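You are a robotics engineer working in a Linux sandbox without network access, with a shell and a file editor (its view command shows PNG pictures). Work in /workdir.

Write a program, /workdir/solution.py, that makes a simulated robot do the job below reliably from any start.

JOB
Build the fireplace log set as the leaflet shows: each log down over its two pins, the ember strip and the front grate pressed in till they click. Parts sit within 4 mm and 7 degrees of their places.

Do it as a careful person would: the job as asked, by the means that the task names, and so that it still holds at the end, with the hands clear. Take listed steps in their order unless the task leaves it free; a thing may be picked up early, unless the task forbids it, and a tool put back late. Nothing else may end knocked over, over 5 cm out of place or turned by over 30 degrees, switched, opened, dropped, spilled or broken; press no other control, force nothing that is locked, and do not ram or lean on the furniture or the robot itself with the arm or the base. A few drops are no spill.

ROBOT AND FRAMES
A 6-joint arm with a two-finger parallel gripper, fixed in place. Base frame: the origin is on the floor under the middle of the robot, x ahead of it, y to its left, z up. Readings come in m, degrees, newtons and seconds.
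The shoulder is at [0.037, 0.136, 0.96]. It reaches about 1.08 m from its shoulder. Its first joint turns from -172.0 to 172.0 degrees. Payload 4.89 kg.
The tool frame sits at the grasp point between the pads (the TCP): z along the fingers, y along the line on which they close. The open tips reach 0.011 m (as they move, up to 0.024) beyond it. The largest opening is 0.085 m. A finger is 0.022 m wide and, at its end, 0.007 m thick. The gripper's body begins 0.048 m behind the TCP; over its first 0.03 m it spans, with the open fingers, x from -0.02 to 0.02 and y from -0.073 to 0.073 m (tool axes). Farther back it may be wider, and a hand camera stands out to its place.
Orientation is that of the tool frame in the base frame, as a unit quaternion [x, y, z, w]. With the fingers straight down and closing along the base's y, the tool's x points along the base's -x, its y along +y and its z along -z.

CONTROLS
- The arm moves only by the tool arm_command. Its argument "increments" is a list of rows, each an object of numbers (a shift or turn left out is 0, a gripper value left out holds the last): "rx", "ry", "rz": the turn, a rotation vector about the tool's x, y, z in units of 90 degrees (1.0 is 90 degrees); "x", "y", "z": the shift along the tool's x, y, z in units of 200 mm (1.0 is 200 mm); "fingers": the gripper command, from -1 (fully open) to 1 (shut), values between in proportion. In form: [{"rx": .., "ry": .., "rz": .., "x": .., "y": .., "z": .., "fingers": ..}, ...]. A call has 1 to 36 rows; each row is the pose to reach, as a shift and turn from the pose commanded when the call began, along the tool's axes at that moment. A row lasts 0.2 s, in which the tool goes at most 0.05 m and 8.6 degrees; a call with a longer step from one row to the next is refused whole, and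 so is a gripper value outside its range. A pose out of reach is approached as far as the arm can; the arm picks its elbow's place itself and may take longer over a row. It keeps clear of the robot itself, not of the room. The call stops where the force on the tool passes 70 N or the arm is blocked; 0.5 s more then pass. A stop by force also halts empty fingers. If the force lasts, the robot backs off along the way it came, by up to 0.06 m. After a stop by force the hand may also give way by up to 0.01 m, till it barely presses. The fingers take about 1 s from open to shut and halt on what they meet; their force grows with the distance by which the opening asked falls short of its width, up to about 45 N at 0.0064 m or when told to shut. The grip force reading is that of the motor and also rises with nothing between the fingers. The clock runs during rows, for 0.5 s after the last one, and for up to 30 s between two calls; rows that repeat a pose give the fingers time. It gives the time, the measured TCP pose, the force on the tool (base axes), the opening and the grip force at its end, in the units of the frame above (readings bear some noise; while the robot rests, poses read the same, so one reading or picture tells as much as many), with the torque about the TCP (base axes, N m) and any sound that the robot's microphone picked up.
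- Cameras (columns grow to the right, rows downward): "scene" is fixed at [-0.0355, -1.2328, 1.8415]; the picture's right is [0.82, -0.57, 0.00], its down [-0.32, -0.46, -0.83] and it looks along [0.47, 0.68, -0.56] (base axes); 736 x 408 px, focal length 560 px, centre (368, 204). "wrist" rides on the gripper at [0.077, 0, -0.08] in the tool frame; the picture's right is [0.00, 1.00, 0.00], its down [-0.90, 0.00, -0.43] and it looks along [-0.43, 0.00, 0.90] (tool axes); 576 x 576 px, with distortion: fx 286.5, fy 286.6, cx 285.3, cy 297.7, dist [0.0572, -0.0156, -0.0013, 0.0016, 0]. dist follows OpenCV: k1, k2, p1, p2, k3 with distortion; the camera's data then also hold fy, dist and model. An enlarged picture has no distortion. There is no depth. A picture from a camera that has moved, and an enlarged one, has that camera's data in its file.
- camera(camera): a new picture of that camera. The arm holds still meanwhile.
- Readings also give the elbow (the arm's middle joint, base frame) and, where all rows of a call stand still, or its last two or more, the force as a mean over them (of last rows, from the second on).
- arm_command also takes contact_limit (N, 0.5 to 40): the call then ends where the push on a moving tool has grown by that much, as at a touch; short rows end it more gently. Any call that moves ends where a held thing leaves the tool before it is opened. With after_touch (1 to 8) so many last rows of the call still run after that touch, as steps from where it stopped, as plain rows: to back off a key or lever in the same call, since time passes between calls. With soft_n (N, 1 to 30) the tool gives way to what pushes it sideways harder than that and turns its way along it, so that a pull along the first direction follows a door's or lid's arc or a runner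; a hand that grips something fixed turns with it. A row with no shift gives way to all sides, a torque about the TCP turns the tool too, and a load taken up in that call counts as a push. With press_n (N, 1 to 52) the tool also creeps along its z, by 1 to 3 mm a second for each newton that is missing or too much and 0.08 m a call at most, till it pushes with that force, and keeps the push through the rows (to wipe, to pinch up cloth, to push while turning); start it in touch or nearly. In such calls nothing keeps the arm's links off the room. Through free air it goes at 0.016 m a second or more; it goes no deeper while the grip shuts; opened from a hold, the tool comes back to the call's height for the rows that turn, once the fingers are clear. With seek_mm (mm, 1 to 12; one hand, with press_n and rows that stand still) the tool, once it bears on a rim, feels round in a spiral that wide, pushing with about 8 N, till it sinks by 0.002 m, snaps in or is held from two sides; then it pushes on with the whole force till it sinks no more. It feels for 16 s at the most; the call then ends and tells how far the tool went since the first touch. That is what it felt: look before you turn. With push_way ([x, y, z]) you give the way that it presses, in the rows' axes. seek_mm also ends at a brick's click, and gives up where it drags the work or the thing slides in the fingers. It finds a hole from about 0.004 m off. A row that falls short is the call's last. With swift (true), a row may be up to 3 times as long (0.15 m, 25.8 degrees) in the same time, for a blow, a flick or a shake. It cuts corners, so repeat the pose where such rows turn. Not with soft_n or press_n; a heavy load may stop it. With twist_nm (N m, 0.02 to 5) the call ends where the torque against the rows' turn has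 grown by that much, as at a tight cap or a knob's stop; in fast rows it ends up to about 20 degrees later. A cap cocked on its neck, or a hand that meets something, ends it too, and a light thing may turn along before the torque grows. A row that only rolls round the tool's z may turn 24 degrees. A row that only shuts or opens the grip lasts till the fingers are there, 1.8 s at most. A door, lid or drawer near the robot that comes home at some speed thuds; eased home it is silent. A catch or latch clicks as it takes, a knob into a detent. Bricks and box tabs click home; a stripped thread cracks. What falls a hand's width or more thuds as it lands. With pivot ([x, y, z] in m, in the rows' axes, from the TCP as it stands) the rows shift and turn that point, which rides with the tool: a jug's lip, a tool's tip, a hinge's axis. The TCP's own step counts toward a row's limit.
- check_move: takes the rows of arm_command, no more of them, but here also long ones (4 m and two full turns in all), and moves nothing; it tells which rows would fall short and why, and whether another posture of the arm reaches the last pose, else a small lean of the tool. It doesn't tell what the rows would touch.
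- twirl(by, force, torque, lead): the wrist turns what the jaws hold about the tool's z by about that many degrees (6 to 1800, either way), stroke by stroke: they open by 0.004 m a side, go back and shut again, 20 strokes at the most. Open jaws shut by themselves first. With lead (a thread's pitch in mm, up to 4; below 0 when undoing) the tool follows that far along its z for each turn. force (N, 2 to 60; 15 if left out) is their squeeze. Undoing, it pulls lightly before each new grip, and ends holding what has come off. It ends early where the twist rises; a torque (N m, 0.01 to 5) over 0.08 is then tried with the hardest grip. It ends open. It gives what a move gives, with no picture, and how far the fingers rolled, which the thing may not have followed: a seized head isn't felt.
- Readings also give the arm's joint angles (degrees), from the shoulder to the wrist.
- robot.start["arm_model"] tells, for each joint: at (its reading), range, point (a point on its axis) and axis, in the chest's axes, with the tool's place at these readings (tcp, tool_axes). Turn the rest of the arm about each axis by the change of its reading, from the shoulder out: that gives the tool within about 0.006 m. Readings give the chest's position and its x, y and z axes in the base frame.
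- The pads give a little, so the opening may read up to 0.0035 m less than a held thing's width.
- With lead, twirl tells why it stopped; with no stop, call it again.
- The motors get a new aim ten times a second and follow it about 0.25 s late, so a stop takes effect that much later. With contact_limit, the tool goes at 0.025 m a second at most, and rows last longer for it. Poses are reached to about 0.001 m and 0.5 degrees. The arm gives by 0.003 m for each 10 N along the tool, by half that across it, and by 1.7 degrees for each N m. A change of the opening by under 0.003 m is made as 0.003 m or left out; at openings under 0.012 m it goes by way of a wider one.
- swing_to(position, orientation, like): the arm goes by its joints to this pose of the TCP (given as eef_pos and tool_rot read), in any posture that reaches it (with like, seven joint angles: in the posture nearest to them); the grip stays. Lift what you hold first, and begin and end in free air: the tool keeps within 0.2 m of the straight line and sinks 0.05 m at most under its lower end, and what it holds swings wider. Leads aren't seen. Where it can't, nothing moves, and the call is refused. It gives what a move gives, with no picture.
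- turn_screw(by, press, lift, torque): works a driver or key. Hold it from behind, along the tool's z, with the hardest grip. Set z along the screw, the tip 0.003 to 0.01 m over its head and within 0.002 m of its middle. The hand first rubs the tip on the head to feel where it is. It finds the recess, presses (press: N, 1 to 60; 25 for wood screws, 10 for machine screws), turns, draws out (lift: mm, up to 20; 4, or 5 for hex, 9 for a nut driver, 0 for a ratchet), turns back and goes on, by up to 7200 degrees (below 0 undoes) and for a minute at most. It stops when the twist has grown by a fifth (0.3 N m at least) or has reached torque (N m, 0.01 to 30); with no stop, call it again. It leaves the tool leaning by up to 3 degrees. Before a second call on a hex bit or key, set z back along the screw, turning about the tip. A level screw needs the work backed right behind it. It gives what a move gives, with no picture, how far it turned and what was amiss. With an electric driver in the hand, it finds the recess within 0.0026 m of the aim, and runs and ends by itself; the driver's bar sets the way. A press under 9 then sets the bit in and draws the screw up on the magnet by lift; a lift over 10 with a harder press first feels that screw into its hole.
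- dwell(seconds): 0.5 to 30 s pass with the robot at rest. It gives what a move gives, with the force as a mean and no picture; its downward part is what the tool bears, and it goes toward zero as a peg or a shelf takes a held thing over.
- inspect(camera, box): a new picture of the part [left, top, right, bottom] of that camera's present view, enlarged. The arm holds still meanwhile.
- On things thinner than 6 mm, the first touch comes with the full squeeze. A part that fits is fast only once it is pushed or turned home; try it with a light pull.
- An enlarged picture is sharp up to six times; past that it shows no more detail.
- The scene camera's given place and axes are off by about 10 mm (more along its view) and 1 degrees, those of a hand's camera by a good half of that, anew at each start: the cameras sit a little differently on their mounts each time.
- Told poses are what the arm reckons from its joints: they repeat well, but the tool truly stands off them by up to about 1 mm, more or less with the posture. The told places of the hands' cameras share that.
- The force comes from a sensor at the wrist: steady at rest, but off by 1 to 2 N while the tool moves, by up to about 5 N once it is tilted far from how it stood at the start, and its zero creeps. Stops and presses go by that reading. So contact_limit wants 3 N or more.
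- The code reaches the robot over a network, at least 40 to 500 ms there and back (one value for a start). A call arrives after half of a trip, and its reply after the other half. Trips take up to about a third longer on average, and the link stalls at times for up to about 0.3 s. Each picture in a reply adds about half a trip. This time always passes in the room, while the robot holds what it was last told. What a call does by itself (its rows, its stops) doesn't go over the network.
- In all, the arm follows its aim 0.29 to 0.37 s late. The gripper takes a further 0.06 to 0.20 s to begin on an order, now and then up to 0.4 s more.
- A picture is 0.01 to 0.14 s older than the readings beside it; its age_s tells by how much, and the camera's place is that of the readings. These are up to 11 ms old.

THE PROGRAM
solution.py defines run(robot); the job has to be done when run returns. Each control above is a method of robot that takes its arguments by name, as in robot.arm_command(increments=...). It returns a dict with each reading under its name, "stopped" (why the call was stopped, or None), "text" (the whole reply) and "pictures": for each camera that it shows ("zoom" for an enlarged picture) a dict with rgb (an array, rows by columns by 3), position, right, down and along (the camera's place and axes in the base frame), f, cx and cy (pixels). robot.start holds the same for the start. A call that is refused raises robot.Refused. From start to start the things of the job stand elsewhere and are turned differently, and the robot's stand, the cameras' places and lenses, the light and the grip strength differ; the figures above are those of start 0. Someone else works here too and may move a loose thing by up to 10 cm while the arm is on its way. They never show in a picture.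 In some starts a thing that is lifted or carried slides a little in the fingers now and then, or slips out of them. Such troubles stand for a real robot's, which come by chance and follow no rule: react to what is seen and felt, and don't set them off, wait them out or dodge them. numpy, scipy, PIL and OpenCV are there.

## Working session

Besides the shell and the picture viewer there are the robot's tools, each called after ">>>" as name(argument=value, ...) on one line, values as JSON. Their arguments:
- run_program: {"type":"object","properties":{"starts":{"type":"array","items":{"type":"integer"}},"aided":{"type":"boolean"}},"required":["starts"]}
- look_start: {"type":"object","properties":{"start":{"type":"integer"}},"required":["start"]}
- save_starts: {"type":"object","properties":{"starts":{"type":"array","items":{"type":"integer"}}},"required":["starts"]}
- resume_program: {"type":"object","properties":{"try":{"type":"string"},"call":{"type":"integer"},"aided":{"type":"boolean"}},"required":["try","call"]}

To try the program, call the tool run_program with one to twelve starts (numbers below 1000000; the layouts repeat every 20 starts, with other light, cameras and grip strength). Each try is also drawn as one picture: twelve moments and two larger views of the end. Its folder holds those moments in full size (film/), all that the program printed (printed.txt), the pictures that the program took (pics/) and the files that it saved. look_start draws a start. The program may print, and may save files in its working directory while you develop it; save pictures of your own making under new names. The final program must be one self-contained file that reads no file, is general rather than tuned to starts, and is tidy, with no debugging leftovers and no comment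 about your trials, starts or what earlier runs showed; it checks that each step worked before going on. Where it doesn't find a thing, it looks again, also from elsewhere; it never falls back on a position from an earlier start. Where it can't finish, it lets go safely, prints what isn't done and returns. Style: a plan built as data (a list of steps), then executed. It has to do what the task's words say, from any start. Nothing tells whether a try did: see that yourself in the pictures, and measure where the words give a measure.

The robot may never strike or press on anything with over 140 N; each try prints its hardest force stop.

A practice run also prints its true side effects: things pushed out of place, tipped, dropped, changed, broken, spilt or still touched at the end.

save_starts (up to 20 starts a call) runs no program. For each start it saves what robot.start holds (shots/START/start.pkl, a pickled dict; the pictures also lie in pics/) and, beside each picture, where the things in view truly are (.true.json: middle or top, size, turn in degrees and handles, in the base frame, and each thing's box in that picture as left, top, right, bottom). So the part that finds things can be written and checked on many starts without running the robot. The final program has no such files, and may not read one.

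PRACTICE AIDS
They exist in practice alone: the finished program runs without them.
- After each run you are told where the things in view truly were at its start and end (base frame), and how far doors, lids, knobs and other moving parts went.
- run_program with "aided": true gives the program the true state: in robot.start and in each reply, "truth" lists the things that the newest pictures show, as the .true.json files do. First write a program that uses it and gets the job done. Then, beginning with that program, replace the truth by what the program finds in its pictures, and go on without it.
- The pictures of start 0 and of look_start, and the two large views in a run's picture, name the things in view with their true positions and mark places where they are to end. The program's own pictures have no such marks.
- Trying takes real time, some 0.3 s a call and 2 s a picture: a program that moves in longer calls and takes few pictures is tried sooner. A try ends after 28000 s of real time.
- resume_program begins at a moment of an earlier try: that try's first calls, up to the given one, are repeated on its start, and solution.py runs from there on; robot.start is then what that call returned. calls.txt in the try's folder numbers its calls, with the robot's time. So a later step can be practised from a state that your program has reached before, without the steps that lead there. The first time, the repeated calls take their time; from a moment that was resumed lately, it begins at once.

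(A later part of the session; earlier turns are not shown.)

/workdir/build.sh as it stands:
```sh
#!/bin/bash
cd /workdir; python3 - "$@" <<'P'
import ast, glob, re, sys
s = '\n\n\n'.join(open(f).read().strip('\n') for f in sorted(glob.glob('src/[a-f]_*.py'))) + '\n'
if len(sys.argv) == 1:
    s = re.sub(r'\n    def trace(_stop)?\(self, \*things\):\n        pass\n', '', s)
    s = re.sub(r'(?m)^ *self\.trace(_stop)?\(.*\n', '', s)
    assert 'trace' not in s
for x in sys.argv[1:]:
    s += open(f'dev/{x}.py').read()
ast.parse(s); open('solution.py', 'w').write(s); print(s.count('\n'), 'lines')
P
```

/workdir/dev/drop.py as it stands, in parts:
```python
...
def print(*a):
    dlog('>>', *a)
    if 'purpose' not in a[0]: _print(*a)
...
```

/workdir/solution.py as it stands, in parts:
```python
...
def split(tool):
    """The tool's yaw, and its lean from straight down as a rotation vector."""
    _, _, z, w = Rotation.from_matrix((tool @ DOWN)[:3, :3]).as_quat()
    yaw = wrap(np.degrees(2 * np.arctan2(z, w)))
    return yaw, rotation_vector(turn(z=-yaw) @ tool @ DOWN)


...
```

>>> run_program(starts=[300,301,302,303,304,305,306,307,308,309])

```text
start 300: the program ran to its end; ended at 569 s after 303 calls; force stops 0; side effects: none; picture: runs/035_start300/film.png
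truly, at the start (base frame, m): log bed middle [0.833, -0.056, 0.79], turned -88.0 degrees; back log middle [0.818, 0.293, 0.77], turned 2.0 degrees; front log middle [0.747, 0.205, 0.77], turned 2.0 degrees; front log middle [0.902, 0.202, 0.77], turned 2.0 degrees; birch log middle [0.872, -0.27, 0.764], turned 2.0 degrees; charred log middle [0.809, -0.321, 0.764], turned -175.0 degrees; ember strip middle [0.711, -0.062, 0.763], turned -88.0 degrees; front grate middle [0.848, -0.411, 0.776], turned 2.0 degrees; plywood board middle [0.833, -0.056, 0.746], turned -88.0 degrees
truly, at the end (base frame, m): log bed middle [0.833, -0.057, 0.79], turned -88.0 degrees; back log middle [0.882, -0.064, 0.79], turned -88.0 degrees; front log middle [0.812, -0.132, 0.79], turned -88.0 degrees; front log middle [0.806, 0.017, 0.79], turned -86.0 degrees; birch log middle [0.841, 0.026, 0.824], turned -35.0 degrees; charred log middle [0.848, -0.113, 0.824], turned 156.0 degrees; ember strip middle [0.843, -0.056, 0.774], turned -88.0 degrees; front grate middle [0.77, -0.059, 0.787], turned -88.0 degrees
charred log: the fingers met something
The log set is built.

start 301: the program ran to its end; ended at 616 s after 287 calls; force stops 0; side effects: none; picture: runs/035_start301/film.png
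truly, at the start (base frame, m): log bed middle [0.826, -0.108, 0.79], turned -90.0 degrees; back log middle [0.829, 0.242, 0.77], turned 0.0 degrees; front log middle [0.753, 0.158, 0.77], turned 0.0 degrees; front log middle [0.908, 0.147, 0.77], turned 0.0 degrees; birch log middle [0.854, -0.323, 0.764], turned 0.0 degrees; charred log middle [0.778, -0.399, 0.764], turned 160.0 degrees; ember strip middle [0.704, -0.107, 0.763], turned -90.0 degrees; front grate middle [0.823, -0.463, 0.776], turned 0.0 degrees
truly, at the end (base frame, m): log bed middle [0.826, -0.108, 0.79], turned -90.0 degrees; back log middle [0.874, -0.118, 0.79], turned -90.0 degrees; front log middle [0.803, -0.032, 0.79], turned -89.0 degrees; front log middle [0.801, -0.182, 0.79], turned -91.0 degrees; birch log middle [0.839, -0.026, 0.824], turned -38.0 degrees; charred log middle [0.838, -0.166, 0.824], turned 153.0 degrees; ember strip middle [0.836, -0.108, 0.774], turned -90.0 degrees; front grate middle [0.763, -0.107, 0.787], turned -90.0 degrees
The log set is built.

start 302: the program ran to its end; ended at 568 s after 297 calls; force stops 0; side effects: none; picture: runs/035_start302/film.png
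truly, at the start (base frame, m): log bed middle [0.774, -0.052, 0.79], turned -88.0 degrees; back log middle [0.777, 0.334, 0.77], turned -8.0 degrees; front log middle [0.689, 0.21, 0.77], turned 2.0 degrees; front log middle [0.845, 0.205, 0.77], turned 2.0 degrees; birch log middle [0.812, -0.266, 0.764], turned 2.0 degrees; charred log middle [0.754, -0.338, 0.764], turned 2.0 degrees; ember strip middle [0.652, -0.057, 0.763], turned -88.0 degrees; front grate middle [0.787, -0.407, 0.776], turned 2.0 degrees
truly, at the end (base frame, m): log bed middle [0.774, -0.052, 0.79], turned -88.0 degrees; back log middle [0.823, -0.061, 0.79], turned -88.0 degrees; front log middle [0.753, -0.127, 0.79], turned -88.0 degrees; front log middle [0.747, 0.022, 0.79], turned -87.0 degrees; birch log middle [0.783, 0.03, 0.824], turned -35.0 degrees; charred log middle [0.789, -0.109, 0.824], turned -24.0 degrees; ember strip middle [0.784, -0.052, 0.774], turned -88.0 degrees; front grate middle [0.711, -0.055, 0.787], turned -88.0 degrees; plywood board middle [0.774, -0.052, 0.746], turned -88.0 degrees
back log: it was moved
The log set is built.

start 303: the program ran to its end; ended at 520 s after 278 calls; force stops 0; side effects: none; picture: runs/035_start303/film.png
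truly, at the start (base frame, m): log bed middle [0.828, -0.022, 0.79], turned -86.0 degrees; back log middle [0.806, 0.327, 0.77], turned 4.0 degrees; front log middle [0.736, 0.238, 0.77], turned 4.0 degrees; front log middle [0.892, 0.237, 0.77], turned 4.0 degrees; birch log middle [0.871, -0.235, 0.764], turned 4.0 degrees; charred log middle [0.816, -0.309, 0.764], turned 4.0 degrees; ember strip middle [0.706, -0.03, 0.763], turned -86.0 degrees; front grate middle [0.85, -0.377, 0.776], turned 4.0 degrees
truly, at the end (base frame, m): log bed middle [0.828, -0.022, 0.79], turned -86.0 degrees; back log middle [0.877, -0.029, 0.79], turned -86.0 degrees; front log middle [0.809, -0.099, 0.79], turned -87.0 degrees; front log middle [0.799, 0.051, 0.79], turned -85.0 degrees; birch log middle [0.834, 0.061, 0.824], turned -33.0 degrees; charred log middle [0.844, -0.079, 0.824], turned -22.0 degrees; ember strip middle [0.838, -0.022, 0.774], turned -86.0 degrees; front grate middle [0.765, -0.026, 0.787], turned -86.0 degrees
The log set is built.

start 304: the program ran to its end; ended at 682 s after 345 calls; force stops 0; side effects: none; picture: runs/035_start304/film.png
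truly, at the start (base frame, m): log bed middle [0.814, -0.212, 0.79], turned -91.0 degrees; back log middle [0.817, 0.138, 0.77], turned -1.0 degrees; front log middle [0.742, 0.054, 0.77], turned -1.0 degrees; front log middle [0.897, 0.043, 0.77], turned -1.0 degrees; birch log middle [0.842, -0.427, 0.764], turned -1.0 degrees; charred log middle [0.781, -0.496, 0.764], turned -1.0 degrees; ember strip middle [0.692, -0.21, 0.763], turned -91.0 degrees; front grate middle [0.816, -0.583, 0.756], turned -11.0 degrees
truly, at the end (base frame, m): log bed middle [0.814, -0.212, 0.79], turned -91.0 degrees; back log middle [0.862, -0.222, 0.79], turned -91.0 degrees; front log middle [0.789, -0.287, 0.79], turned -91.0 degrees; front log middle [0.791, -0.137, 0.79], turned -89.0 degrees; birch log middle [0.827, -0.129, 0.824], turned -38.0 degrees; charred log middle [0.825, -0.269, 0.824], turned -27.0 degrees; ember strip middle [0.824, -0.212, 0.774], turned -91.0 degrees; front grate middle [0.751, -0.211, 0.787], turned 89.0 degrees
The log set is built.

start 305: the program ran to its end; ended at 758 s after 335 calls; force stops 0; side effects: none; picture: runs/035_start305/film.png
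truly, at the start (base frame, m): log bed middle [0.83, 0.0, 0.79], turned -89.0 degrees; back log middle [0.826, 0.35, 0.77], turned 1.0 degrees; front log middle [0.752, 0.264, 0.77], turned 1.0 degrees; front log middle [0.907, 0.256, 0.77], turned 1.0 degrees; birch log middle [0.862, -0.215, 0.764], turned 1.0 degrees; charred log middle [0.803, -0.286, 0.764], turned 1.0 degrees; ember strip middle [0.708, -0.002, 0.763], turned -89.0 degrees; front grate middle [0.851, -0.36, 0.756], turned 1.0 degrees
truly, at the end (base frame, m): log bed middle [0.83, 0.0, 0.79], turned -89.0 degrees; back log middle [0.878, -0.01, 0.79], turned -89.0 degrees; front log middle [0.805, 0.074, 0.79], turned -88.0 degrees; front log middle [0.806, -0.076, 0.79], turned -89.0 degrees; birch log middle [0.84, 0.082, 0.824], turned -36.0 degrees; charred log middle [0.843, -0.058, 0.824], turned -25.0 degrees; ember strip middle [0.84, 0.0, 0.774], turned -89.0 degrees; front grate middle [0.767, -0.001, 0.787], turned -89.0 degrees
The log set is built.

start 306: the program ran to its end; ended at 1092 s after 526 calls; force stops 0; side effects: none; picture: runs/035_start306/film.png
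truly, at the start (base frame, m): log bed middle [0.816, -0.162, 0.79], turned -92.0 degrees; back log middle [0.829, 0.188, 0.77], turned -2.0 degrees; front log middle [0.734, 0.09, 0.77], turned -91.0 degrees; front log middle [0.905, 0.09, 0.77], turned -2.0 degrees; birch log middle [0.839, -0.378, 0.764], turned -2.0 degrees; charred log middle [0.777, -0.446, 0.764], turned -2.0 degrees; ember strip middle [0.695, -0.158, 0.763], turned -92.0 degrees; front grate middle [0.804, -0.517, 0.776], turned -2.0 degrees
truly, at the end (base frame, m): log bed middle [0.816, -0.162, 0.79], turned -92.0 degrees; back log middle [0.865, -0.174, 0.79], turned -92.0 degrees; front log middle [0.795, -0.087, 0.79], turned -91.0 degrees; front log middle [0.789, -0.236, 0.79], turned -92.0 degrees; birch log middle [0.832, -0.08, 0.824], turned -39.0 degrees; charred log middle [0.826, -0.221, 0.824], turned -28.0 degrees; ember strip middle [0.826, -0.163, 0.774], turned -92.0 degrees; front grate middle [0.753, -0.16, 0.787], turned -92.0 degrees
right front log: it slipped out of the fingers
birch log: it slipped out of the fingers
birch log: it slipped out of the fingers
front grate: it slipped out of the fingers
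front grate: it was moved along its length
The log set is built.

start 307: the program ran to its end; ended at 678 s after 369 calls; force stops 0; side effects: none; picture: runs/035_start307/film.png
truly, at the start (base frame, m): log bed middle [0.733, -0.177, 0.79], turned -87.0 degrees; back log middle [0.717, 0.173, 0.77], turned 3.0 degrees; front log middle [0.646, 0.084, 0.77], turned 3.0 degrees; front log middle [0.801, 0.082, 0.77], turned 3.0 degrees; birch log middle [0.758, -0.362, 0.764], turned -3.0 degrees; charred log middle [0.717, -0.463, 0.764], turned 3.0 degrees; ember strip middle [0.612, -0.183, 0.763], turned -87.0 degrees; front grate middle [0.737, -0.549, 0.756], turned 20.0 degrees; plywood board middle [0.733, -0.177, 0.746], turned -87.0 degrees
truly, at the end (base frame, m): log bed middle [0.734, -0.177, 0.79], turned -87.0 degrees; back log middle [0.782, -0.185, 0.79], turned -87.0 degrees; front log middle [0.713, -0.253, 0.79], turned -87.0 degrees; front log middle [0.706, -0.103, 0.79], turned -86.0 degrees; birch log middle [0.742, -0.095, 0.824], turned -34.0 degrees; charred log middle [0.748, -0.234, 0.824], turned -23.0 degrees; ember strip middle [0.744, -0.177, 0.774], turned -87.0 degrees; front grate middle [0.671, -0.18, 0.787], turned -87.0 degrees; plywood board middle [0.734, -0.177, 0.746], turned -87.0 degrees
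ember strip: it slipped out of the fingers
The log set is built.

start 308: the program ran to its end; ended at 635 s after 308 calls; force stops 0; side effects: none; picture: runs/035_start308/film.png
truly, at the start (base frame, m): log bed middle [0.807, -0.17, 0.79], turned -89.0 degrees; back log middle [0.804, 0.179, 0.77], turned 1.0 degrees; front log middle [0.729, 0.094, 0.77], turned 1.0 degrees; front log middle [0.885, 0.085, 0.77], turned 1.0 degrees; birch log middle [0.84, -0.385, 0.764], turned 1.0 degrees; charred log middle [0.78, -0.456, 0.764], turned 1.0 degrees; ember strip middle [0.685, -0.172, 0.763], turned -89.0 degrees; front grate middle [0.811, -0.525, 0.776], turned 1.0 degrees
truly, at the end (base frame, m): log bed middle [0.808, -0.171, 0.79], turned -89.0 degrees; back log middle [0.856, -0.18, 0.79], turned -89.0 degrees; front log middle [0.784, -0.246, 0.79], turned -90.0 degrees; front log middle [0.783, -0.096, 0.79], turned -88.0 degrees; birch log middle [0.818, -0.088, 0.824], turned -37.0 degrees; charred log middle [0.82, -0.228, 0.824], turned -26.0 degrees; ember strip middle [0.818, -0.171, 0.774], turned -89.0 degrees; front grate middle [0.745, -0.171, 0.787], turned -89.0 degrees
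back log: it was moved
The log set is built.

start 309: the program ran to its end; ended at 589 s after 308 calls; force stops 0; side effects: none; picture: runs/035_start309/film.png
truly, at the start (base frame, m): log bed middle [0.751, -0.063, 0.79], turned -92.0 degrees; back log middle [0.766, 0.31, 0.77], turned -178.0 degrees; front log middle [0.683, 0.204, 0.77], turned -2.0 degrees; front log middle [0.838, 0.19, 0.77], turned -2.0 degrees; birch log middle [0.775, -0.279, 0.764], turned -2.0 degrees; charred log middle [0.714, -0.347, 0.764], turned -2.0 degrees; ember strip middle [0.629, -0.06, 0.763], turned -92.0 degrees; front grate middle [0.742, -0.418, 0.776], turned -2.0 degrees; plywood board middle [0.751, -0.063, 0.746], turned -92.0 degrees
truly, at the end (base frame, m): log bed middle [0.751, -0.063, 0.79], turned -92.0 degrees; back log middle [0.799, -0.074, 0.79], turned 89.0 degrees; front log middle [0.724, -0.138, 0.79], turned -92.0 degrees; front log middle [0.729, 0.013, 0.79], turned -91.0 degrees; birch log middle [0.766, 0.019, 0.824], turned -39.0 degrees; charred log middle [0.761, -0.121, 0.824], turned -28.0 degrees; ember strip middle [0.761, -0.063, 0.774], turned -92.0 degrees; front grate middle [0.688, -0.061, 0.787], turned -92.0 degrees; plywood board middle [0.751, -0.063, 0.746], turned -92.0 degrees
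right front log: it was moved
The log set is built.
```

```bash
cd /workdir && md5sum solution.py runs/035_start300/solution.py && ls -d runs/03[5-9]* && cat > dev/check.py <<'P'
# Checks reported true end places (typed in from run replies) against the leaflet's places.
import sys, numpy as np
SEATS = dict(back=[(10,48,790,0)], front=[(-75,-24,790,0),(75,-24,790,0)], birch=[(-82.5,12,824,52.63)],
             charred=[(57.5,12,824,64.08)], strip=[(0,10,774,0)], grate=[(0,-63,787,0)])
NAMES = ['back','front','front','birch','charred','strip','grate']
for line in sys.stdin:
    if not line.strip(): continue
    start, rest = line.split(':')
    rows = [np.array(r.split(), float) for r in rest.split(';')]
    bed, a = rows[0], np.radians(rows[0][3]); R = np.array([[np.cos(a), np.sin(a)], [-np.sin(a), np.cos(a)]])
    worst = []
    for n, r in zip(NAMES, rows[1:]):
        p = np.r_[R @ (r[:2] - bed[:2]), r[2]]
        worst.append(min((np.linalg.norm(p - s[:3]), abs((r[3] - bed[3] - s[3] + 90) % 180 - 90), n) for s in SEATS[n]))
    print(start, 'worst shift %.1f mm (%s)' % (max(worst)[0], max(worst)[2]), 'worst turn %.1f deg' % max(w[1] for w in worst), len(worst), 'parts')
P
python3 dev/check.py <<'E'
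300: 833 -57 790 -88; 882 -64 790 -88; 812 -132 790 -88; 806 17 790 -86; 841 26 824 -35; 848 -113 824 156; 843 -56 774 -88; 770 -59 787 -88
301: 826 -108 790 -90; 874 -118 790 -90; 803 -32 790 -89; 801 -182 790 -91; 839 -26 824 -38; 838 -166 824 153; 836 -108 774 -90; 763 -107 787 -90
302: 774 -52 790 -88; 823 -61 790 -88; 753 -127 790 -88; 747 22 790 -87; 783 30 824 -35; 789 -109 824 -24; 784 -52 774 -88; 711 -55 787 -88
303: 828 -22 790 -86; 877 -29 790 -86; 809 -99 790 -87; 799 51 790 -85; 834 61 824 -33; 844 -79 824 -22; 838 -22 774 -86; 765 -26 787 -86
304: 814 -212 790 -91; 862 -222 790 -91; 789 -287 790 -91; 791 -137 790 -89; 827 -129 824 -38; 825 -269 824 -27; 824 -212 774 -91; 751 -211 787 89
305: 830 0 790 -89; 878 -10 790 -89; 805 74 790 -88; 806 -76 790 -89; 840 82 824 -36; 843 -58 824 -25; 840 0 774 -89; 767 -1 787 -89
306: 816 -162 790 -92; 865 -174 790 -92; 795 -87 790 -91; 789 -236 790 -92; 832 -80 824 -39; 826 -221 824 -28; 826 -163 774 -92; 753 -160 787 -92
307: 734 -177 790 -87; 782 -185 790 -87; 713 -253 790 -87; 706 -103 790 -86; 742 -95 824 -34; 748 -234 824 -23; 744 -177 774 -87; 671 -180 787 -87
308: 808 -171 790 -89; 856 -180 790 -89; 784 -246 790 -90; 783 -96 790 -88; 818 -88 824 -37; 820 -228 824 -26; 818 -171 774 -89; 745 -171 787 -89
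309: 751 -63 790 -92; 799 -74 790 89; 724 -138 790 -92; 729 13 790 -91; 766 19 824 -39; 761 -121 824 -28; 761 -63 774 -92; 688 -61 787 -92
E
for d in runs/035_*; do echo "$d: $(grep -c -i 'snap\|click' $d/calls.txt) $(grep -c -i thud $d/calls.txt)"; done; head -5 runs/035_start306/calls.txt | cut -c1-200
```

```text
c993aac8438f84062a3a5fe384ed7c74  solution.py
c993aac8438f84062a3a5fe384ed7c74  runs/035_start300/solution.py
runs/035_start300
runs/035_start301
runs/035_start302
runs/035_start303
runs/035_start304
runs/035_start305
runs/035_start306
runs/035_start307
runs/035_start308
runs/035_start309
300 worst shift 1.5 mm (back) worst turn 2.0 deg 7 parts
301 worst shift 1.4 mm (front) worst turn 1.1 deg 7 parts
302 worst shift 1.0 mm (charred) worst turn 1.0 deg 7 parts
303 worst shift 0.7 mm (strip) worst turn 1.0 deg 7 parts
304 worst shift 0.9 mm (back) worst turn 2.0 deg 7 parts
305 worst shift 1.4 mm (front) worst turn 1.0 deg 7 parts
306 worst shift 1.4 mm (back) worst turn 1.0 deg 7 parts
307 worst shift 1.1 mm (birch) worst turn 1.0 deg 7 parts
308 worst shift 1.4 mm (front) worst turn 1.1 deg 7 parts
309 worst shift 1.0 mm (front) worst turn 1.0 deg 7 parts
runs/035_start300: 0 0
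runs/035_start301: 0 0
runs/035_start302: 0 0
runs/035_start303: 0 0
runs/035_start304: 0 0
runs/035_start305: 0 0
runs/035_start306: 0 0
runs/035_start307: 0 0
runs/035_start308: 0 0
runs/035_start309: 0 0
1 3.8 s arm_command
2 4.0 s inspect
3 8.4 s arm_command
4 8.6 s inspect
5 11.0 s arm_command
```

View /workdir/runs/035_start306/film.png

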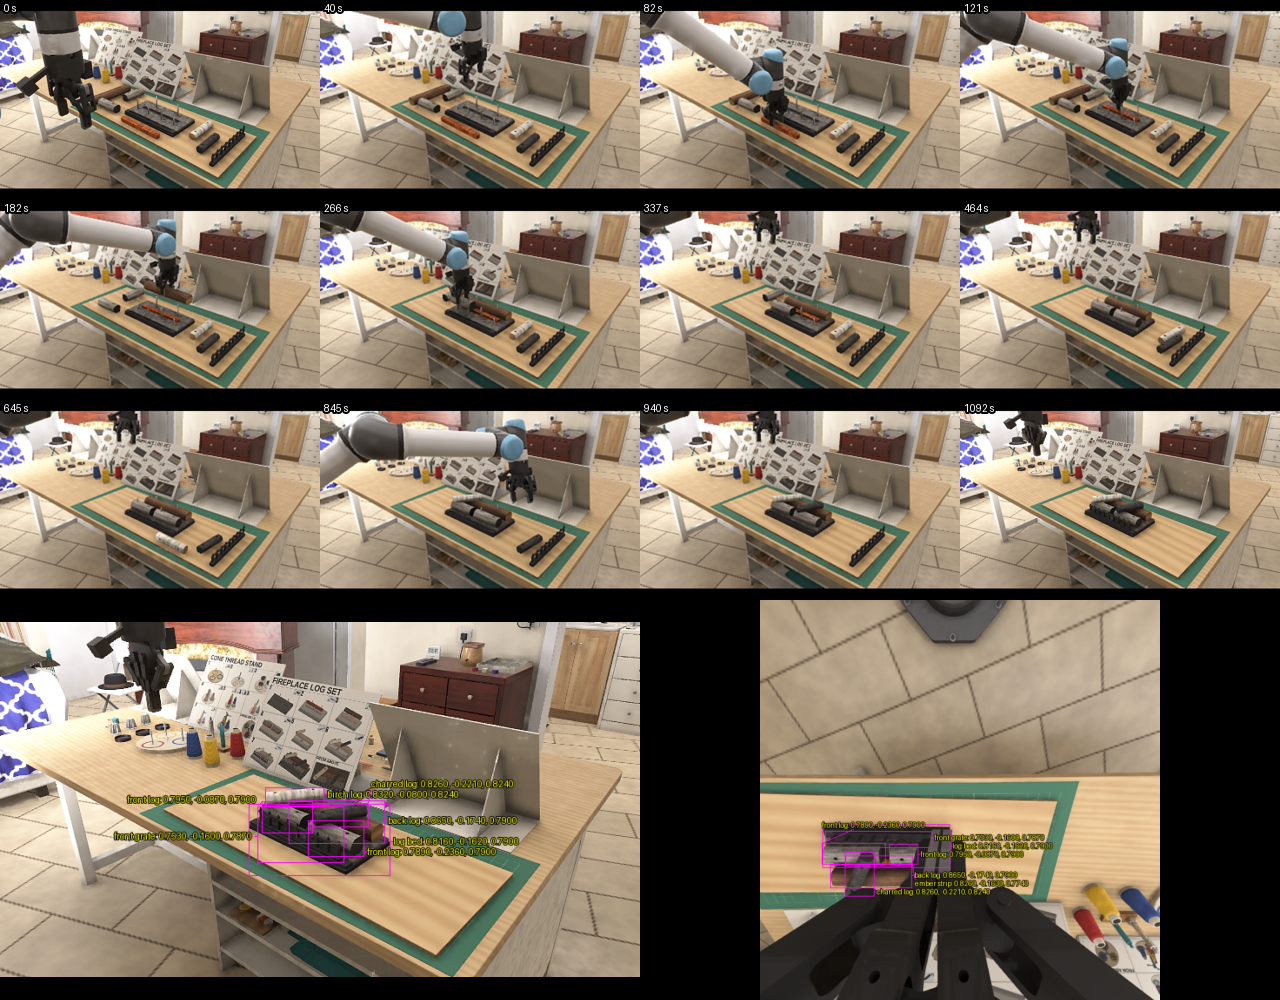

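>>> run_program(starts=[310,311,312,313,314,315,316,317,318,319])

```text
start 310: the program ran to its end; ended at 572 s after 287 calls; force stops 0; side effects: none; picture: runs/036_start310/film.png
truly, at the start (base frame, m): log bed middle [0.709, -0.124, 0.79], turned -89.0 degrees; back log middle [0.705, 0.226, 0.77], turned 1.0 degrees; front log middle [0.631, 0.14, 0.77], turned 1.0 degrees; front log middle [0.786, 0.132, 0.77], turned 1.0 degrees; birch log middle [0.741, -0.339, 0.764], turned 1.0 degrees; charred log middle [0.682, -0.409, 0.764], turned 1.0 degrees; ember strip middle [0.587, -0.125, 0.763], turned -89.0 degrees; front grate middle [0.712, -0.479, 0.776], turned 1.0 degrees
truly, at the end (base frame, m): log bed middle [0.709, -0.124, 0.79], turned -89.0 degrees; back log middle [0.758, -0.133, 0.79], turned -90.0 degrees; front log middle [0.684, -0.049, 0.79], turned -88.0 degrees; front log middle [0.685, -0.199, 0.79], turned -90.0 degrees; birch log middle [0.72, -0.041, 0.824], turned -37.0 degrees; charred log middle [0.721, -0.181, 0.824], turned -25.0 degrees; ember strip middle [0.719, -0.124, 0.774], turned -89.0 degrees; front grate middle [0.646, -0.125, 0.787], turned -89.0 degrees; plywood board middle [0.709, -0.124, 0.746], turned -89.0 degrees
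The log set is built.

start 311: the program ran to its end; ended at 742 s after 362 calls; force stops 0; side effects: none; picture: runs/036_start311/film.png
truly, at the start (base frame, m): log bed middle [0.808, -0.12, 0.79], turned -90.0 degrees; back log middle [0.811, 0.23, 0.77], turned 0.0 degrees; front log middle [0.735, 0.146, 0.77], turned 0.0 degrees; front log middle [0.89, 0.134, 0.77], turned 0.0 degrees; birch log middle [0.836, -0.335, 0.764], turned 0.0 degrees; charred log middle [0.776, -0.405, 0.764], turned 0.0 degrees; ember strip middle [0.686, -0.119, 0.763], turned -90.0 degrees; front grate middle [0.805, -0.475, 0.776], turned 0.0 degrees
truly, at the end (base frame, m): log bed middle [0.812, -0.121, 0.79], turned -90.0 degrees; back log middle [0.861, -0.131, 0.79], turned -90.0 degrees; front log middle [0.787, -0.195, 0.79], turned -90.0 degrees; front log middle [0.788, -0.046, 0.79], turned -89.0 degrees; birch log middle [0.824, -0.038, 0.824], turned -37.0 degrees; charred log middle [0.824, -0.178, 0.824], turned -26.0 degrees; ember strip middle [0.822, -0.121, 0.774], turned -90.0 degrees; front grate middle [0.749, -0.121, 0.787], turned -90.0 degrees
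ember strip: it slipped out of the fingers
The log set is built.

start 312: the program ran to its end; ended at 678 s after 321 calls; force stops 0; side effects: none; picture: runs/036_start312/film.png
truly, at the start (base frame, m): log bed middle [0.831, -0.172, 0.79], turned -87.0 degrees; back log middle [0.814, 0.177, 0.77], turned 3.0 degrees; front log middle [0.743, 0.089, 0.77], turned 3.0 degrees; front log middle [0.899, 0.086, 0.77], turned 3.0 degrees; birch log middle [0.871, -0.386, 0.764], turned 3.0 degrees; charred log middle [0.815, -0.458, 0.764], turned 3.0 degrees; ember strip middle [0.726, -0.168, 0.76], turned -86.0 degrees; front grate middle [0.848, -0.527, 0.776], turned 3.0 degrees; plywood board middle [0.831, -0.172, 0.746], turned -87.0 degrees
truly, at the end (base frame, m): log bed middle [0.831, -0.173, 0.79], turned -87.0 degrees; back log middle [0.88, -0.181, 0.79], turned -87.0 degrees; front log middle [0.81, -0.248, 0.79], turned -87.0 degrees; front log middle [0.804, -0.099, 0.79], turned -86.0 degrees; birch log middle [0.84, -0.09, 0.824], turned -35.0 degrees; charred log middle [0.846, -0.23, 0.824], turned -23.0 degrees; ember strip middle [0.841, -0.172, 0.774], turned 93.0 degrees; front grate middle [0.769, -0.176, 0.787], turned -87.0 degrees
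The log set is built.

start 313: the program ran to its end; ended at 974 s after 465 calls; force stops 0; side effects: none; picture: runs/036_start313/film.png
truly, at the start (base frame, m): log bed middle [0.764, -0.103, 0.79], turned -89.0 degrees; back log middle [0.756, 0.247, 0.77], turned 1.0 degrees; front log middle [0.683, 0.16, 0.77], turned 1.0 degrees; front log middle [0.838, 0.154, 0.77], turned 1.0 degrees; birch log middle [0.798, -0.317, 0.764], turned 1.0 degrees; charred log middle [0.74, -0.389, 0.764], turned 1.0 degrees; ember strip middle [0.636, -0.08, 0.76], turned -77.0 degrees; front grate middle [0.772, -0.458, 0.776], turned 1.0 degrees
truly, at the end (base frame, m): log bed middle [0.765, -0.103, 0.79], turned -89.0 degrees; back log middle [0.814, -0.112, 0.79], turned -89.0 degrees; front log middle [0.683, 0.16, 0.77], turned 1.0 degrees; front log middle [0.838, 0.154, 0.77], turned 1.0 degrees; birch log middle [0.799, -0.317, 0.764], turned 1.0 degrees; charred log middle [0.74, -0.389, 0.764], turned 1.0 degrees; ember strip middle [0.775, -0.103, 0.774], turned 91.0 degrees; front grate middle [0.772, -0.458, 0.776], turned 1.0 degrees; plywood board middle [0.764, -0.103, 0.746], turned -89.0 degrees
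back log: it slipped out of the fingers
back log: the fingers didn't close on it
back log: the fingers didn't close on it
back log: the fingers didn't close on it
back log: the fingers didn't close on it
back log: the fingers didn't close on it
back log: the fingers didn't close on it
back log: the fingers didn't close on it
back log: the fingers didn't close on it
back log: the fingers didn't close on it
back log: the fingers didn't close on it
back log: the fingers didn't close on it
back log: the fingers didn't close on it
back log: the fingers didn't close on it
Not done: back log, left front log, right front log, birch log, charred log, front grate

start 314: the program ran to its end; ended at 544 s after 291 calls; force stops 0; side effects: none; picture: runs/036_start314/film.png
truly, at the start (base frame, m): log bed middle [0.821, -0.11, 0.79], turned -91.0 degrees; back log middle [0.826, 0.277, 0.77], turned 171.0 degrees; front log middle [0.751, 0.156, 0.77], turned -1.0 degrees; front log middle [0.905, 0.143, 0.77], turned -1.0 degrees; birch log middle [0.846, -0.326, 0.764], turned -1.0 degrees; charred log middle [0.785, -0.394, 0.764], turned -1.0 degrees; ember strip middle [0.699, -0.108, 0.763], turned -91.0 degrees; front grate middle [0.814, -0.465, 0.776], turned -1.0 degrees; plywood board middle [0.821, -0.11, 0.746], turned -91.0 degrees
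truly, at the end (base frame, m): log bed middle [0.821, -0.11, 0.79], turned -91.0 degrees; back log middle [0.868, -0.12, 0.79], turned 89.0 degrees; front log middle [0.796, -0.185, 0.79], turned -91.0 degrees; front log middle [0.798, -0.035, 0.79], turned 90.0 degrees; birch log middle [0.834, -0.028, 0.824], turned -38.0 degrees; charred log middle [0.831, -0.167, 0.824], turned -27.0 degrees; ember strip middle [0.831, -0.11, 0.774], turned -91.0 degrees; front grate middle [0.758, -0.109, 0.787], turned -91.0 degrees
The log set is built.

start 315: the program ran to its end; ended at 756 s after 402 calls; force stops 0; side effects: none; picture: runs/036_start315/film.png
truly, at the start (base frame, m): log bed middle [0.822, -0.104, 0.79], turned -91.0 degrees; back log middle [0.826, 0.246, 0.77], turned -1.0 degrees; front log middle [0.75, 0.162, 0.77], turned -1.0 degrees; front log middle [0.905, 0.151, 0.77], turned -1.0 degrees; birch log middle [0.85, -0.319, 0.764], turned -1.0 degrees; charred log middle [0.789, -0.388, 0.764], turned -1.0 degrees; ember strip middle [0.684, -0.062, 0.76], turned -73.0 degrees; front grate middle [0.811, -0.471, 0.756], turned 164.0 degrees
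truly, at the end (base frame, m): log bed middle [0.822, -0.104, 0.79], turned -91.0 degrees; back log middle [0.87, -0.114, 0.79], turned -91.0 degrees; front log middle [0.797, -0.178, 0.79], turned -90.0 degrees; front log middle [0.799, -0.028, 0.79], turned -89.0 degrees; birch log middle [0.835, -0.021, 0.824], turned -38.0 degrees; charred log middle [0.834, -0.161, 0.824], turned -26.0 degrees; ember strip middle [0.832, -0.104, 0.774], turned 89.0 degrees; front grate middle [0.759, -0.103, 0.787], turned 89.0 degrees
ember strip: it slipped out of the fingers
right front log: it slipped out of the fingers
The log set is built.

start 316: the program ran to its end; ended at 689 s after 347 calls; force stops 0; side effects: none; picture: runs/036_start316/film.png
truly, at the start (base frame, m): log bed middle [0.772, -0.071, 0.79], turned -90.0 degrees; back log middle [0.764, 0.32, 0.77], turned -175.0 degrees; front log middle [0.695, 0.194, 0.77], turned 0.0 degrees; front log middle [0.85, 0.185, 0.77], turned 0.0 degrees; birch log middle [0.803, -0.286, 0.764], turned 0.0 degrees; charred log middle [0.757, -0.354, 0.764], turned -23.0 degrees; ember strip middle [0.65, -0.072, 0.763], turned -90.0 degrees; front grate middle [0.774, -0.426, 0.776], turned 0.0 degrees
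truly, at the end (base frame, m): log bed middle [0.772, -0.071, 0.79], turned -90.0 degrees; back log middle [0.821, -0.08, 0.79], turned 90.0 degrees; front log middle [0.749, -0.145, 0.79], turned -90.0 degrees; front log middle [0.747, 0.004, 0.79], turned -88.0 degrees; birch log middle [0.783, 0.012, 0.824], turned -37.0 degrees; charred log middle [0.785, -0.128, 0.824], turned -26.0 degrees; ember strip middle [0.782, -0.071, 0.774], turned -90.0 degrees; front grate middle [0.709, -0.071, 0.787], turned -90.0 degrees; plywood board middle [0.772, -0.071, 0.746], turned -90.0 degrees
back log: it has shifted in the fingers
The log set is built.

start 317: the program ran to its end; ended at 553 s after 288 calls; force stops 0; side effects: none; picture: runs/036_start317/film.png
truly, at the start (base frame, m): log bed middle [0.719, -0.065, 0.79], turned -86.0 degrees; back log middle [0.696, 0.284, 0.77], turned 4.0 degrees; front log middle [0.627, 0.194, 0.77], turned 4.0 degrees; front log middle [0.782, 0.195, 0.77], turned 4.0 degrees; birch log middle [0.763, -0.278, 0.764], turned 4.0 degrees; charred log middle [0.708, -0.351, 0.764], turned 4.0 degrees; ember strip middle [0.598, -0.073, 0.763], turned -86.0 degrees; front grate middle [0.743, -0.419, 0.776], turned 4.0 degrees; plywood board middle [0.719, -0.065, 0.746], turned -86.0 degrees
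truly, at the end (base frame, m): log bed middle [0.72, -0.065, 0.79], turned -86.0 degrees; back log middle [0.768, -0.072, 0.79], turned -86.0 degrees; front log middle [0.701, -0.141, 0.79], turned -86.0 degrees; front log middle [0.691, 0.008, 0.79], turned -85.0 degrees; birch log middle [0.725, 0.018, 0.824], turned -33.0 degrees; charred log middle [0.736, -0.122, 0.824], turned -22.0 degrees; ember strip middle [0.73, -0.065, 0.774], turned -86.0 degrees; front grate middle [0.657, -0.069, 0.787], turned -86.0 degrees; plywood board middle [0.719, -0.065, 0.746], turned -86.0 degrees
The log set is built.

start 318: the program ran to its end; ended at 524 s after 288 calls; force stops 0; side effects: none; picture: runs/036_start318/film.png
truly, at the start (base frame, m): log bed middle [0.771, -0.127, 0.79], turned -89.0 degrees; back log middle [0.762, 0.223, 0.77], turned 1.0 degrees; front log middle [0.69, 0.136, 0.77], turned 1.0 degrees; front log middle [0.845, 0.13, 0.77], turned 1.0 degrees; birch log middle [0.807, -0.341, 0.764], turned 1.0 degrees; charred log middle [0.749, -0.412, 0.764], turned 1.0 degrees; ember strip middle [0.649, -0.13, 0.763], turned -89.0 degrees; front grate middle [0.78, -0.482, 0.776], turned 1.0 degrees
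truly, at the end (base frame, m): log bed middle [0.772, -0.127, 0.79], turned -89.0 degrees; back log middle [0.821, -0.135, 0.79], turned -89.0 degrees; front log middle [0.749, -0.203, 0.79], turned -88.0 degrees; front log middle [0.746, -0.053, 0.79], turned -87.0 degrees; birch log middle [0.781, -0.044, 0.824], turned -36.0 degrees; charred log middle [0.785, -0.184, 0.824], turned -24.0 degrees; ember strip middle [0.782, -0.127, 0.774], turned -89.0 degrees; front grate middle [0.709, -0.129, 0.787], turned -89.0 degrees; plywood board middle [0.772, -0.127, 0.746], turned -89.0 degrees
The log set is built.

start 319: the program ran to its end; ended at 565 s after 287 calls; force stops 0; side effects: none; picture: runs/036_start319/film.png
truly, at the start (base frame, m): log bed middle [0.821, -0.103, 0.79], turned -87.0 degrees; back log middle [0.805, 0.246, 0.77], turned 3.0 degrees; front log middle [0.734, 0.158, 0.77], turned 3.0 degrees; front log middle [0.889, 0.155, 0.77], turned 3.0 degrees; birch log middle [0.86, -0.317, 0.764], turned 3.0 degrees; charred log middle [0.804, -0.389, 0.764], turned 3.0 degrees; ember strip middle [0.699, -0.109, 0.763], turned -87.0 degrees; front grate middle [0.837, -0.458, 0.776], turned 3.0 degrees
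truly, at the end (base frame, m): log bed middle [0.821, -0.104, 0.79], turned -87.0 degrees; back log middle [0.87, -0.111, 0.79], turned -87.0 degrees; front log middle [0.794, -0.03, 0.79], turned -86.0 degrees; front log middle [0.8, -0.179, 0.79], turned -87.0 degrees; birch log middle [0.83, -0.021, 0.824], turned -35.0 degrees; charred log middle [0.836, -0.16, 0.824], turned -24.0 degrees; ember strip middle [0.831, -0.103, 0.774], turned -87.0 degrees; front grate middle [0.758, -0.106, 0.787], turned -87.0 degrees
The log set is built.
```

View /workdir/runs/036_start313/film.png

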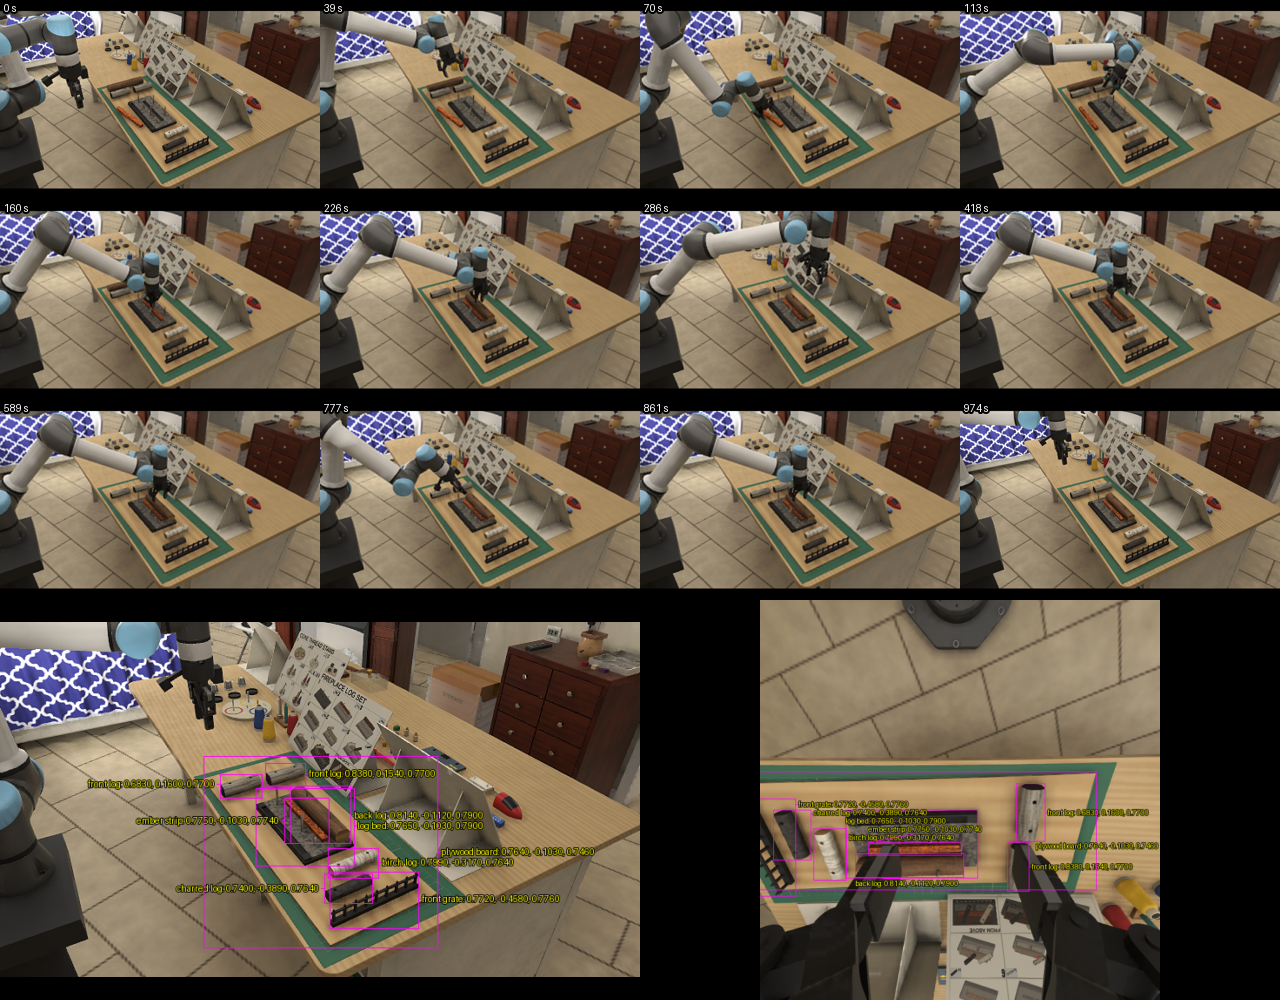

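```bash
cd /workdir && ls runs/036_start313 runs/036_start313/pics | head -150 | tr '\n' ' '; echo; sed -n 100,175p runs/036_start313/calls.txt | tr '\n' ';'; echo; cat dev/overlay.py
```

```text
runs/036_start313: calls.txt film film.png pics printed.txt solution.py  runs/036_start313/pics: 000_scene.json 000_scene.png 000_wrist.json 000_wrist.png 002_zoom.json 002_zoom.png 005_zoom.json 005_zoom.png 007_zoom.json 007_zoom.png 010_zoom.json 010_zoom.png 018_zoom.json 018_zoom.png 027_zoom.json 027_zoom.png 030_zoom.json 030_zoom.png 034_zoom.json 034_zoom.png 036_zoom.json 036_zoom.png 039_zoom.json 039_zoom.png 041_zoom.json 041_zoom.png 043_zoom.json 043_zoom.png 047_zoom.json 047_zoom.png 053_zoom.json 053_zoom.png 056_zoom.json 056_zoom.png 071_zoom.json 071_zoom.png 073_zoom.json 073_zoom.png 076_zoom.json 076_zoom.png 078_zoom.json 078_zoom.png 080_zoom.json 080_zoom.png 084_zoom.json 084_zoom.png 090_zoom.json 090_zoom.png 093_zoom.json 093_zoom.png 097_zoom.json 097_zoom.png 120_zoom.json 120_zoom.png 123_zoom.json 123_zoom.png 125_zoom.json 125_zoom.png 128_zoom.json 128_zoom.png 130_zoom.json 130_zoom.png 133_zoom.json 133_zoom.png 139_zoom.json 139_zoom.png 141_zoom.json 141_zoom.png 146_zoom.json 146_zoom.png 159_zoom.json 159_zoom.png 161_zoom.json 161_zoom.png 163_zoom.json 163_zoom.png 165_zoom.json 165_zoom.png 173_zoom.json 173_zoom.png 181_zoom.json 181_zoom.png 183_zoom.json 183_zoom.png 186_zoom.json 186_zoom.png 189_zoom.json 189_zoom.png 191_zoom.json 191_zoom.png 193_zoom.json 193_zoom.png 195_zoom.json 195_zoom.png 199_zoom.json 199_zoom.png 213_zoom.json 213_zoom.png 215_zoom.json 215_zoom.png 218_zoom.json 218_zoom.png 220_zoom.json 220_zoom.png 222_zoom.json 222_zoom.png 225_zoom.json 225_zoom.png 240_zoom.json 240_zoom.png 242_zoom.json 242_zoom.png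 244_zoom.json 244_zoom.png 246_zoom.json 246_zoom.png 248_zoom.json 248_zoom.png 252_zoom.json 252_zoom.png 266_zoom.json 266_zoom.png 268_zoom.json 268_zoom.png 270_zoom.json 270_zoom.png 272_zoom.json 272_zoom.png 274_zoom.json 274_zoom.png 278_zoom.json 278_zoom.png 292_zoom.json 292_zoom.png 294_zoom.json 294_zoom.png 296_zoom.json 296_zoom.png 298_zoom.json 298_zoom.png 300_zoom.json 
100 187.2 s arm_command;101 187.3 s inspect;102 189.1 s arm_command;103 189.2 s inspect;104 191.0 s arm_command;105 191.0 s inspect;106 194.9 s arm_command;107 196.4 s arm_command;108 196.5 s inspect;109 198.1 s arm_command;110 201.4 s arm_command;111 203.7 s arm_command;112 205.4 s arm_command;113 205.5 s inspect;114 208.3 s arm_command;115 208.3 s inspect;116 211.0 s arm_command;117 214.7 s arm_command;118 216.1 s arm_command;119 216.1 s inspect;120 218.8 s arm_command;121 224.3 s arm_command;122 226.3 s arm_command;123 228.8 s arm_command;124 230.8 s arm_command;125 232.1 s arm_command;126 233.4 s arm_command;127 234.9 s arm_command;128 236.3 s arm_command;129 240.0 s arm_command;130 240.1 s inspect;131 244.3 s arm_command;132 244.4 s inspect;133 246.6 s arm_command;134 246.6 s inspect;135 250.4 s arm_command;136 250.5 s inspect;137 252.1 s arm_command;138 253.6 s arm_command;139 255.2 s arm_command;140 256.7 s arm_command;141 258.2 s arm_command;142 259.7 s arm_command;143 259.8 s inspect;144 262.2 s arm_command;145 264.5 s arm_command;146 266.9 s arm_command;147 269.2 s arm_command;148 271.5 s arm_command;149 273.8 s arm_command;150 273.9 s inspect;151 276.1 s arm_command;152 276.1 s inspect;153 278.3 s arm_command;154 282.2 s arm_command;155 282.3 s inspect;156 285.6 s arm_command;157 285.7 s inspect;158 294.0 s arm_command;159 294.1 s inspect;160 296.0 s arm_command;161 296.1 s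 inspect;162 298.1 s arm_command;163 298.2 s inspect;164 310.8 s arm_command;165 312.1 s arm_command;166 312.1 s inspect;167 313.7 s arm_command;168 316.7 s arm_command;169 319.0 s arm_command;170 320.7 s arm_command;171 322.7 s arm_command;172 325.0 s arm_command;173 326.3 s arm_command;174 327.6 s arm_command;175 328.9 s arm_command;


# ======== development overlay
import pickle, time
np.set_printoptions(precision=1, suppress=True, linewidth=200)
NAMES = {BED: 'log bed', BACK_LOG: 'back log', FRONT_LOG: 'front log', BIRCH_LOG: 'birch log', CHARRED_LOG: 'charred log', STRIP: 'ember strip', GRATE: 'front grate'}
LOG = []
def dlog(*a):
    LOG.append(' '.join(str(x) for x in a)); open('dev.txt', 'a').write(LOG[-1] + '\n')
_init = Picture.__init__
def _keep(self, data, position, opening, mount):
    _init(self, data, position, opening, mount); self.raw = dict(data, eef=np.array(position), grip=opening, truth=_keep.truth)
_keep.truth = None
Picture.__init__ = _keep
class Spy:
    def __init__(s, r): s.r = r; s.start = r.start; s.Refused = r.Refused; s.n = 0
    def arm_command(s, **k):
        s.n += 1; r = s.r.arm_command(**k)
        extra = [x for x in r['text'].split('\n') if not x.startswith(('clock','eef_pos','tool_rot','contact_force','torque','grip_','joint','elbow','chest','mean force','stops so far')) and 'changed by as much' not in x]
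        if extra: dlog('   call', s.n, r['clock'], extra)
        return r
    def inspect(s, **k):
        s.n += 1; r = s.r.inspect(**k); _keep.truth = r.get('truth'); return r
def describe(job, pose):
    e = inverse(pose if job.bed is None else job.bed) @ pose
    return f"{e[:3, 3] / MM} h{heading(e):.1f} p{pitch(e):.1f} r{roll(e):.1f}"
def trace(job, tag, shape, pose, score, pictures):
    n = job.arm.robot.n; more = ''
    if tag == 'held':
        e = inverse(job.held) @ pose; more = f'slid {e[:3, 3] / MM} {rotation_vector(e)} w{job.arm.opening / MM:.1f}'
    truth = pictures and pictures[-1].raw['truth']
    ts = [t for t in truth or [] if t['name'] == NAMES[shape]]
    if ts:
        t = min(ts, key=lambda t: np.linalg.norm(np.array(t['centre']) - pose[:3, 3]))
        bulk = np.concatenate([s.corners for s in shape.bulk]); c = apply(pose, (bulk.min(0) + bulk.max(0)) / 2)
        more += f" | err {(c - t['centre']) / MM} {wrap(heading(pose) - t['yaw'], 180):.1f} tilt {t['tilt']}"
    dlog(n, f"{job.arm.reply['clock']:.0f}s", tag, NAMES[shape], f'{score:.2f}', describe(job, pose), more)
    if pictures:
        pickle.dump(dict(tag=tag, name=NAMES[shape], pose=pose, expected=job.held if tag == 'held' else None, bed=pose if job.bed is None else job.bed, error=job.arm.mount.error, wood=job.arm.mount.wood,
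                         built=[(NAMES[s], p) for s, p in (job.built if job.bed is not None else [])], loose=[(NAMES[s], p) for s, p in job.loose], pictures=[p.raw for p in pictures]), open(f'{n:03d}_{tag}.pkl', 'wb'))
def trace_stop(job, left):
    a = job.arm
    dlog(a.robot.n, '  left', round(left / MM, 1), 'F', apply(turn(z=-heading(job.bed)), a.force), 'T', apply(turn(z=-heading(job.bed)), a.reply['torque']) * 100, describe(job, job.held) if a.holding else '')
Job.trace, Job.trace_stop = trace, trace_stop
_feel = Job.feel
def feel(job, goal, touch=6):
    left = _feel(job, goal, touch)
    if left > 1.5 * MM: dlog(job.arm.robot.n, '  feel', round(left / MM, 1), 'F', job.arm.force, 'tool', describe(job, job.arm.pose @ DOWN), 'w', round(job.arm.opening / MM, 1))
    return left
Job.feel = feel
_survey = Job.survey
def survey(job, stations):
    pictures = _survey(job, stations)
    dlog(job.arm.robot.n, 'survey', ' ; '.join(f"{NAMES[s][:7]} {(inverse(job.bed) @ p)[0, 3] / MM:.0f},{(inverse(job.bed) @ p)[1, 3] / MM:.0f} r{roll(p):.0f}" for s, p in job.loose))
    pickle.dump(dict(tag='survey', bed=job.bed, error=job.arm.mount.error, wood=job.arm.mount.wood, built=[(NAMES[s], p) for s, p in job.built], loose=[(NAMES[s], p) for s, p in job.loose], step=PLAN.index(job.step), board=job.board, pictures=[p.raw for p in pictures]), open(f'{job.arm.robot.n:03d}_survey.pkl', 'wb'))
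    return pictures
Job.survey = survey
_print = print
def print(*a): _print(*a); dlog('>>', *a)
_run = run
def run(robot):
    t0 = time.process_time(); _run(Spy(robot)); dlog('cpu', round(time.process_time() - t0))
```

```bash
cd /workdir && cp solution.py dev/clean_035.py && python3 - <<'P'
from PIL import Image, ImageDraw
names=['146','159','161','163','165','189','191','193','195','199','218','222']
W=400
m=Image.new('RGB',(4*W,3*W))
for i,n in enumerate(names):
    im=Image.open(f'runs/036_start313/pics/{n}_zoom.png').convert('RGB').resize((W,W)); ImageDraw.Draw(im).text((5,5),n,fill=(255,255,0)); m.paste(im,((i%4)*W,(i//4)*W))
m.save('pics/m.png')
P
./build.sh overlay
```

```text
1666 lines
```

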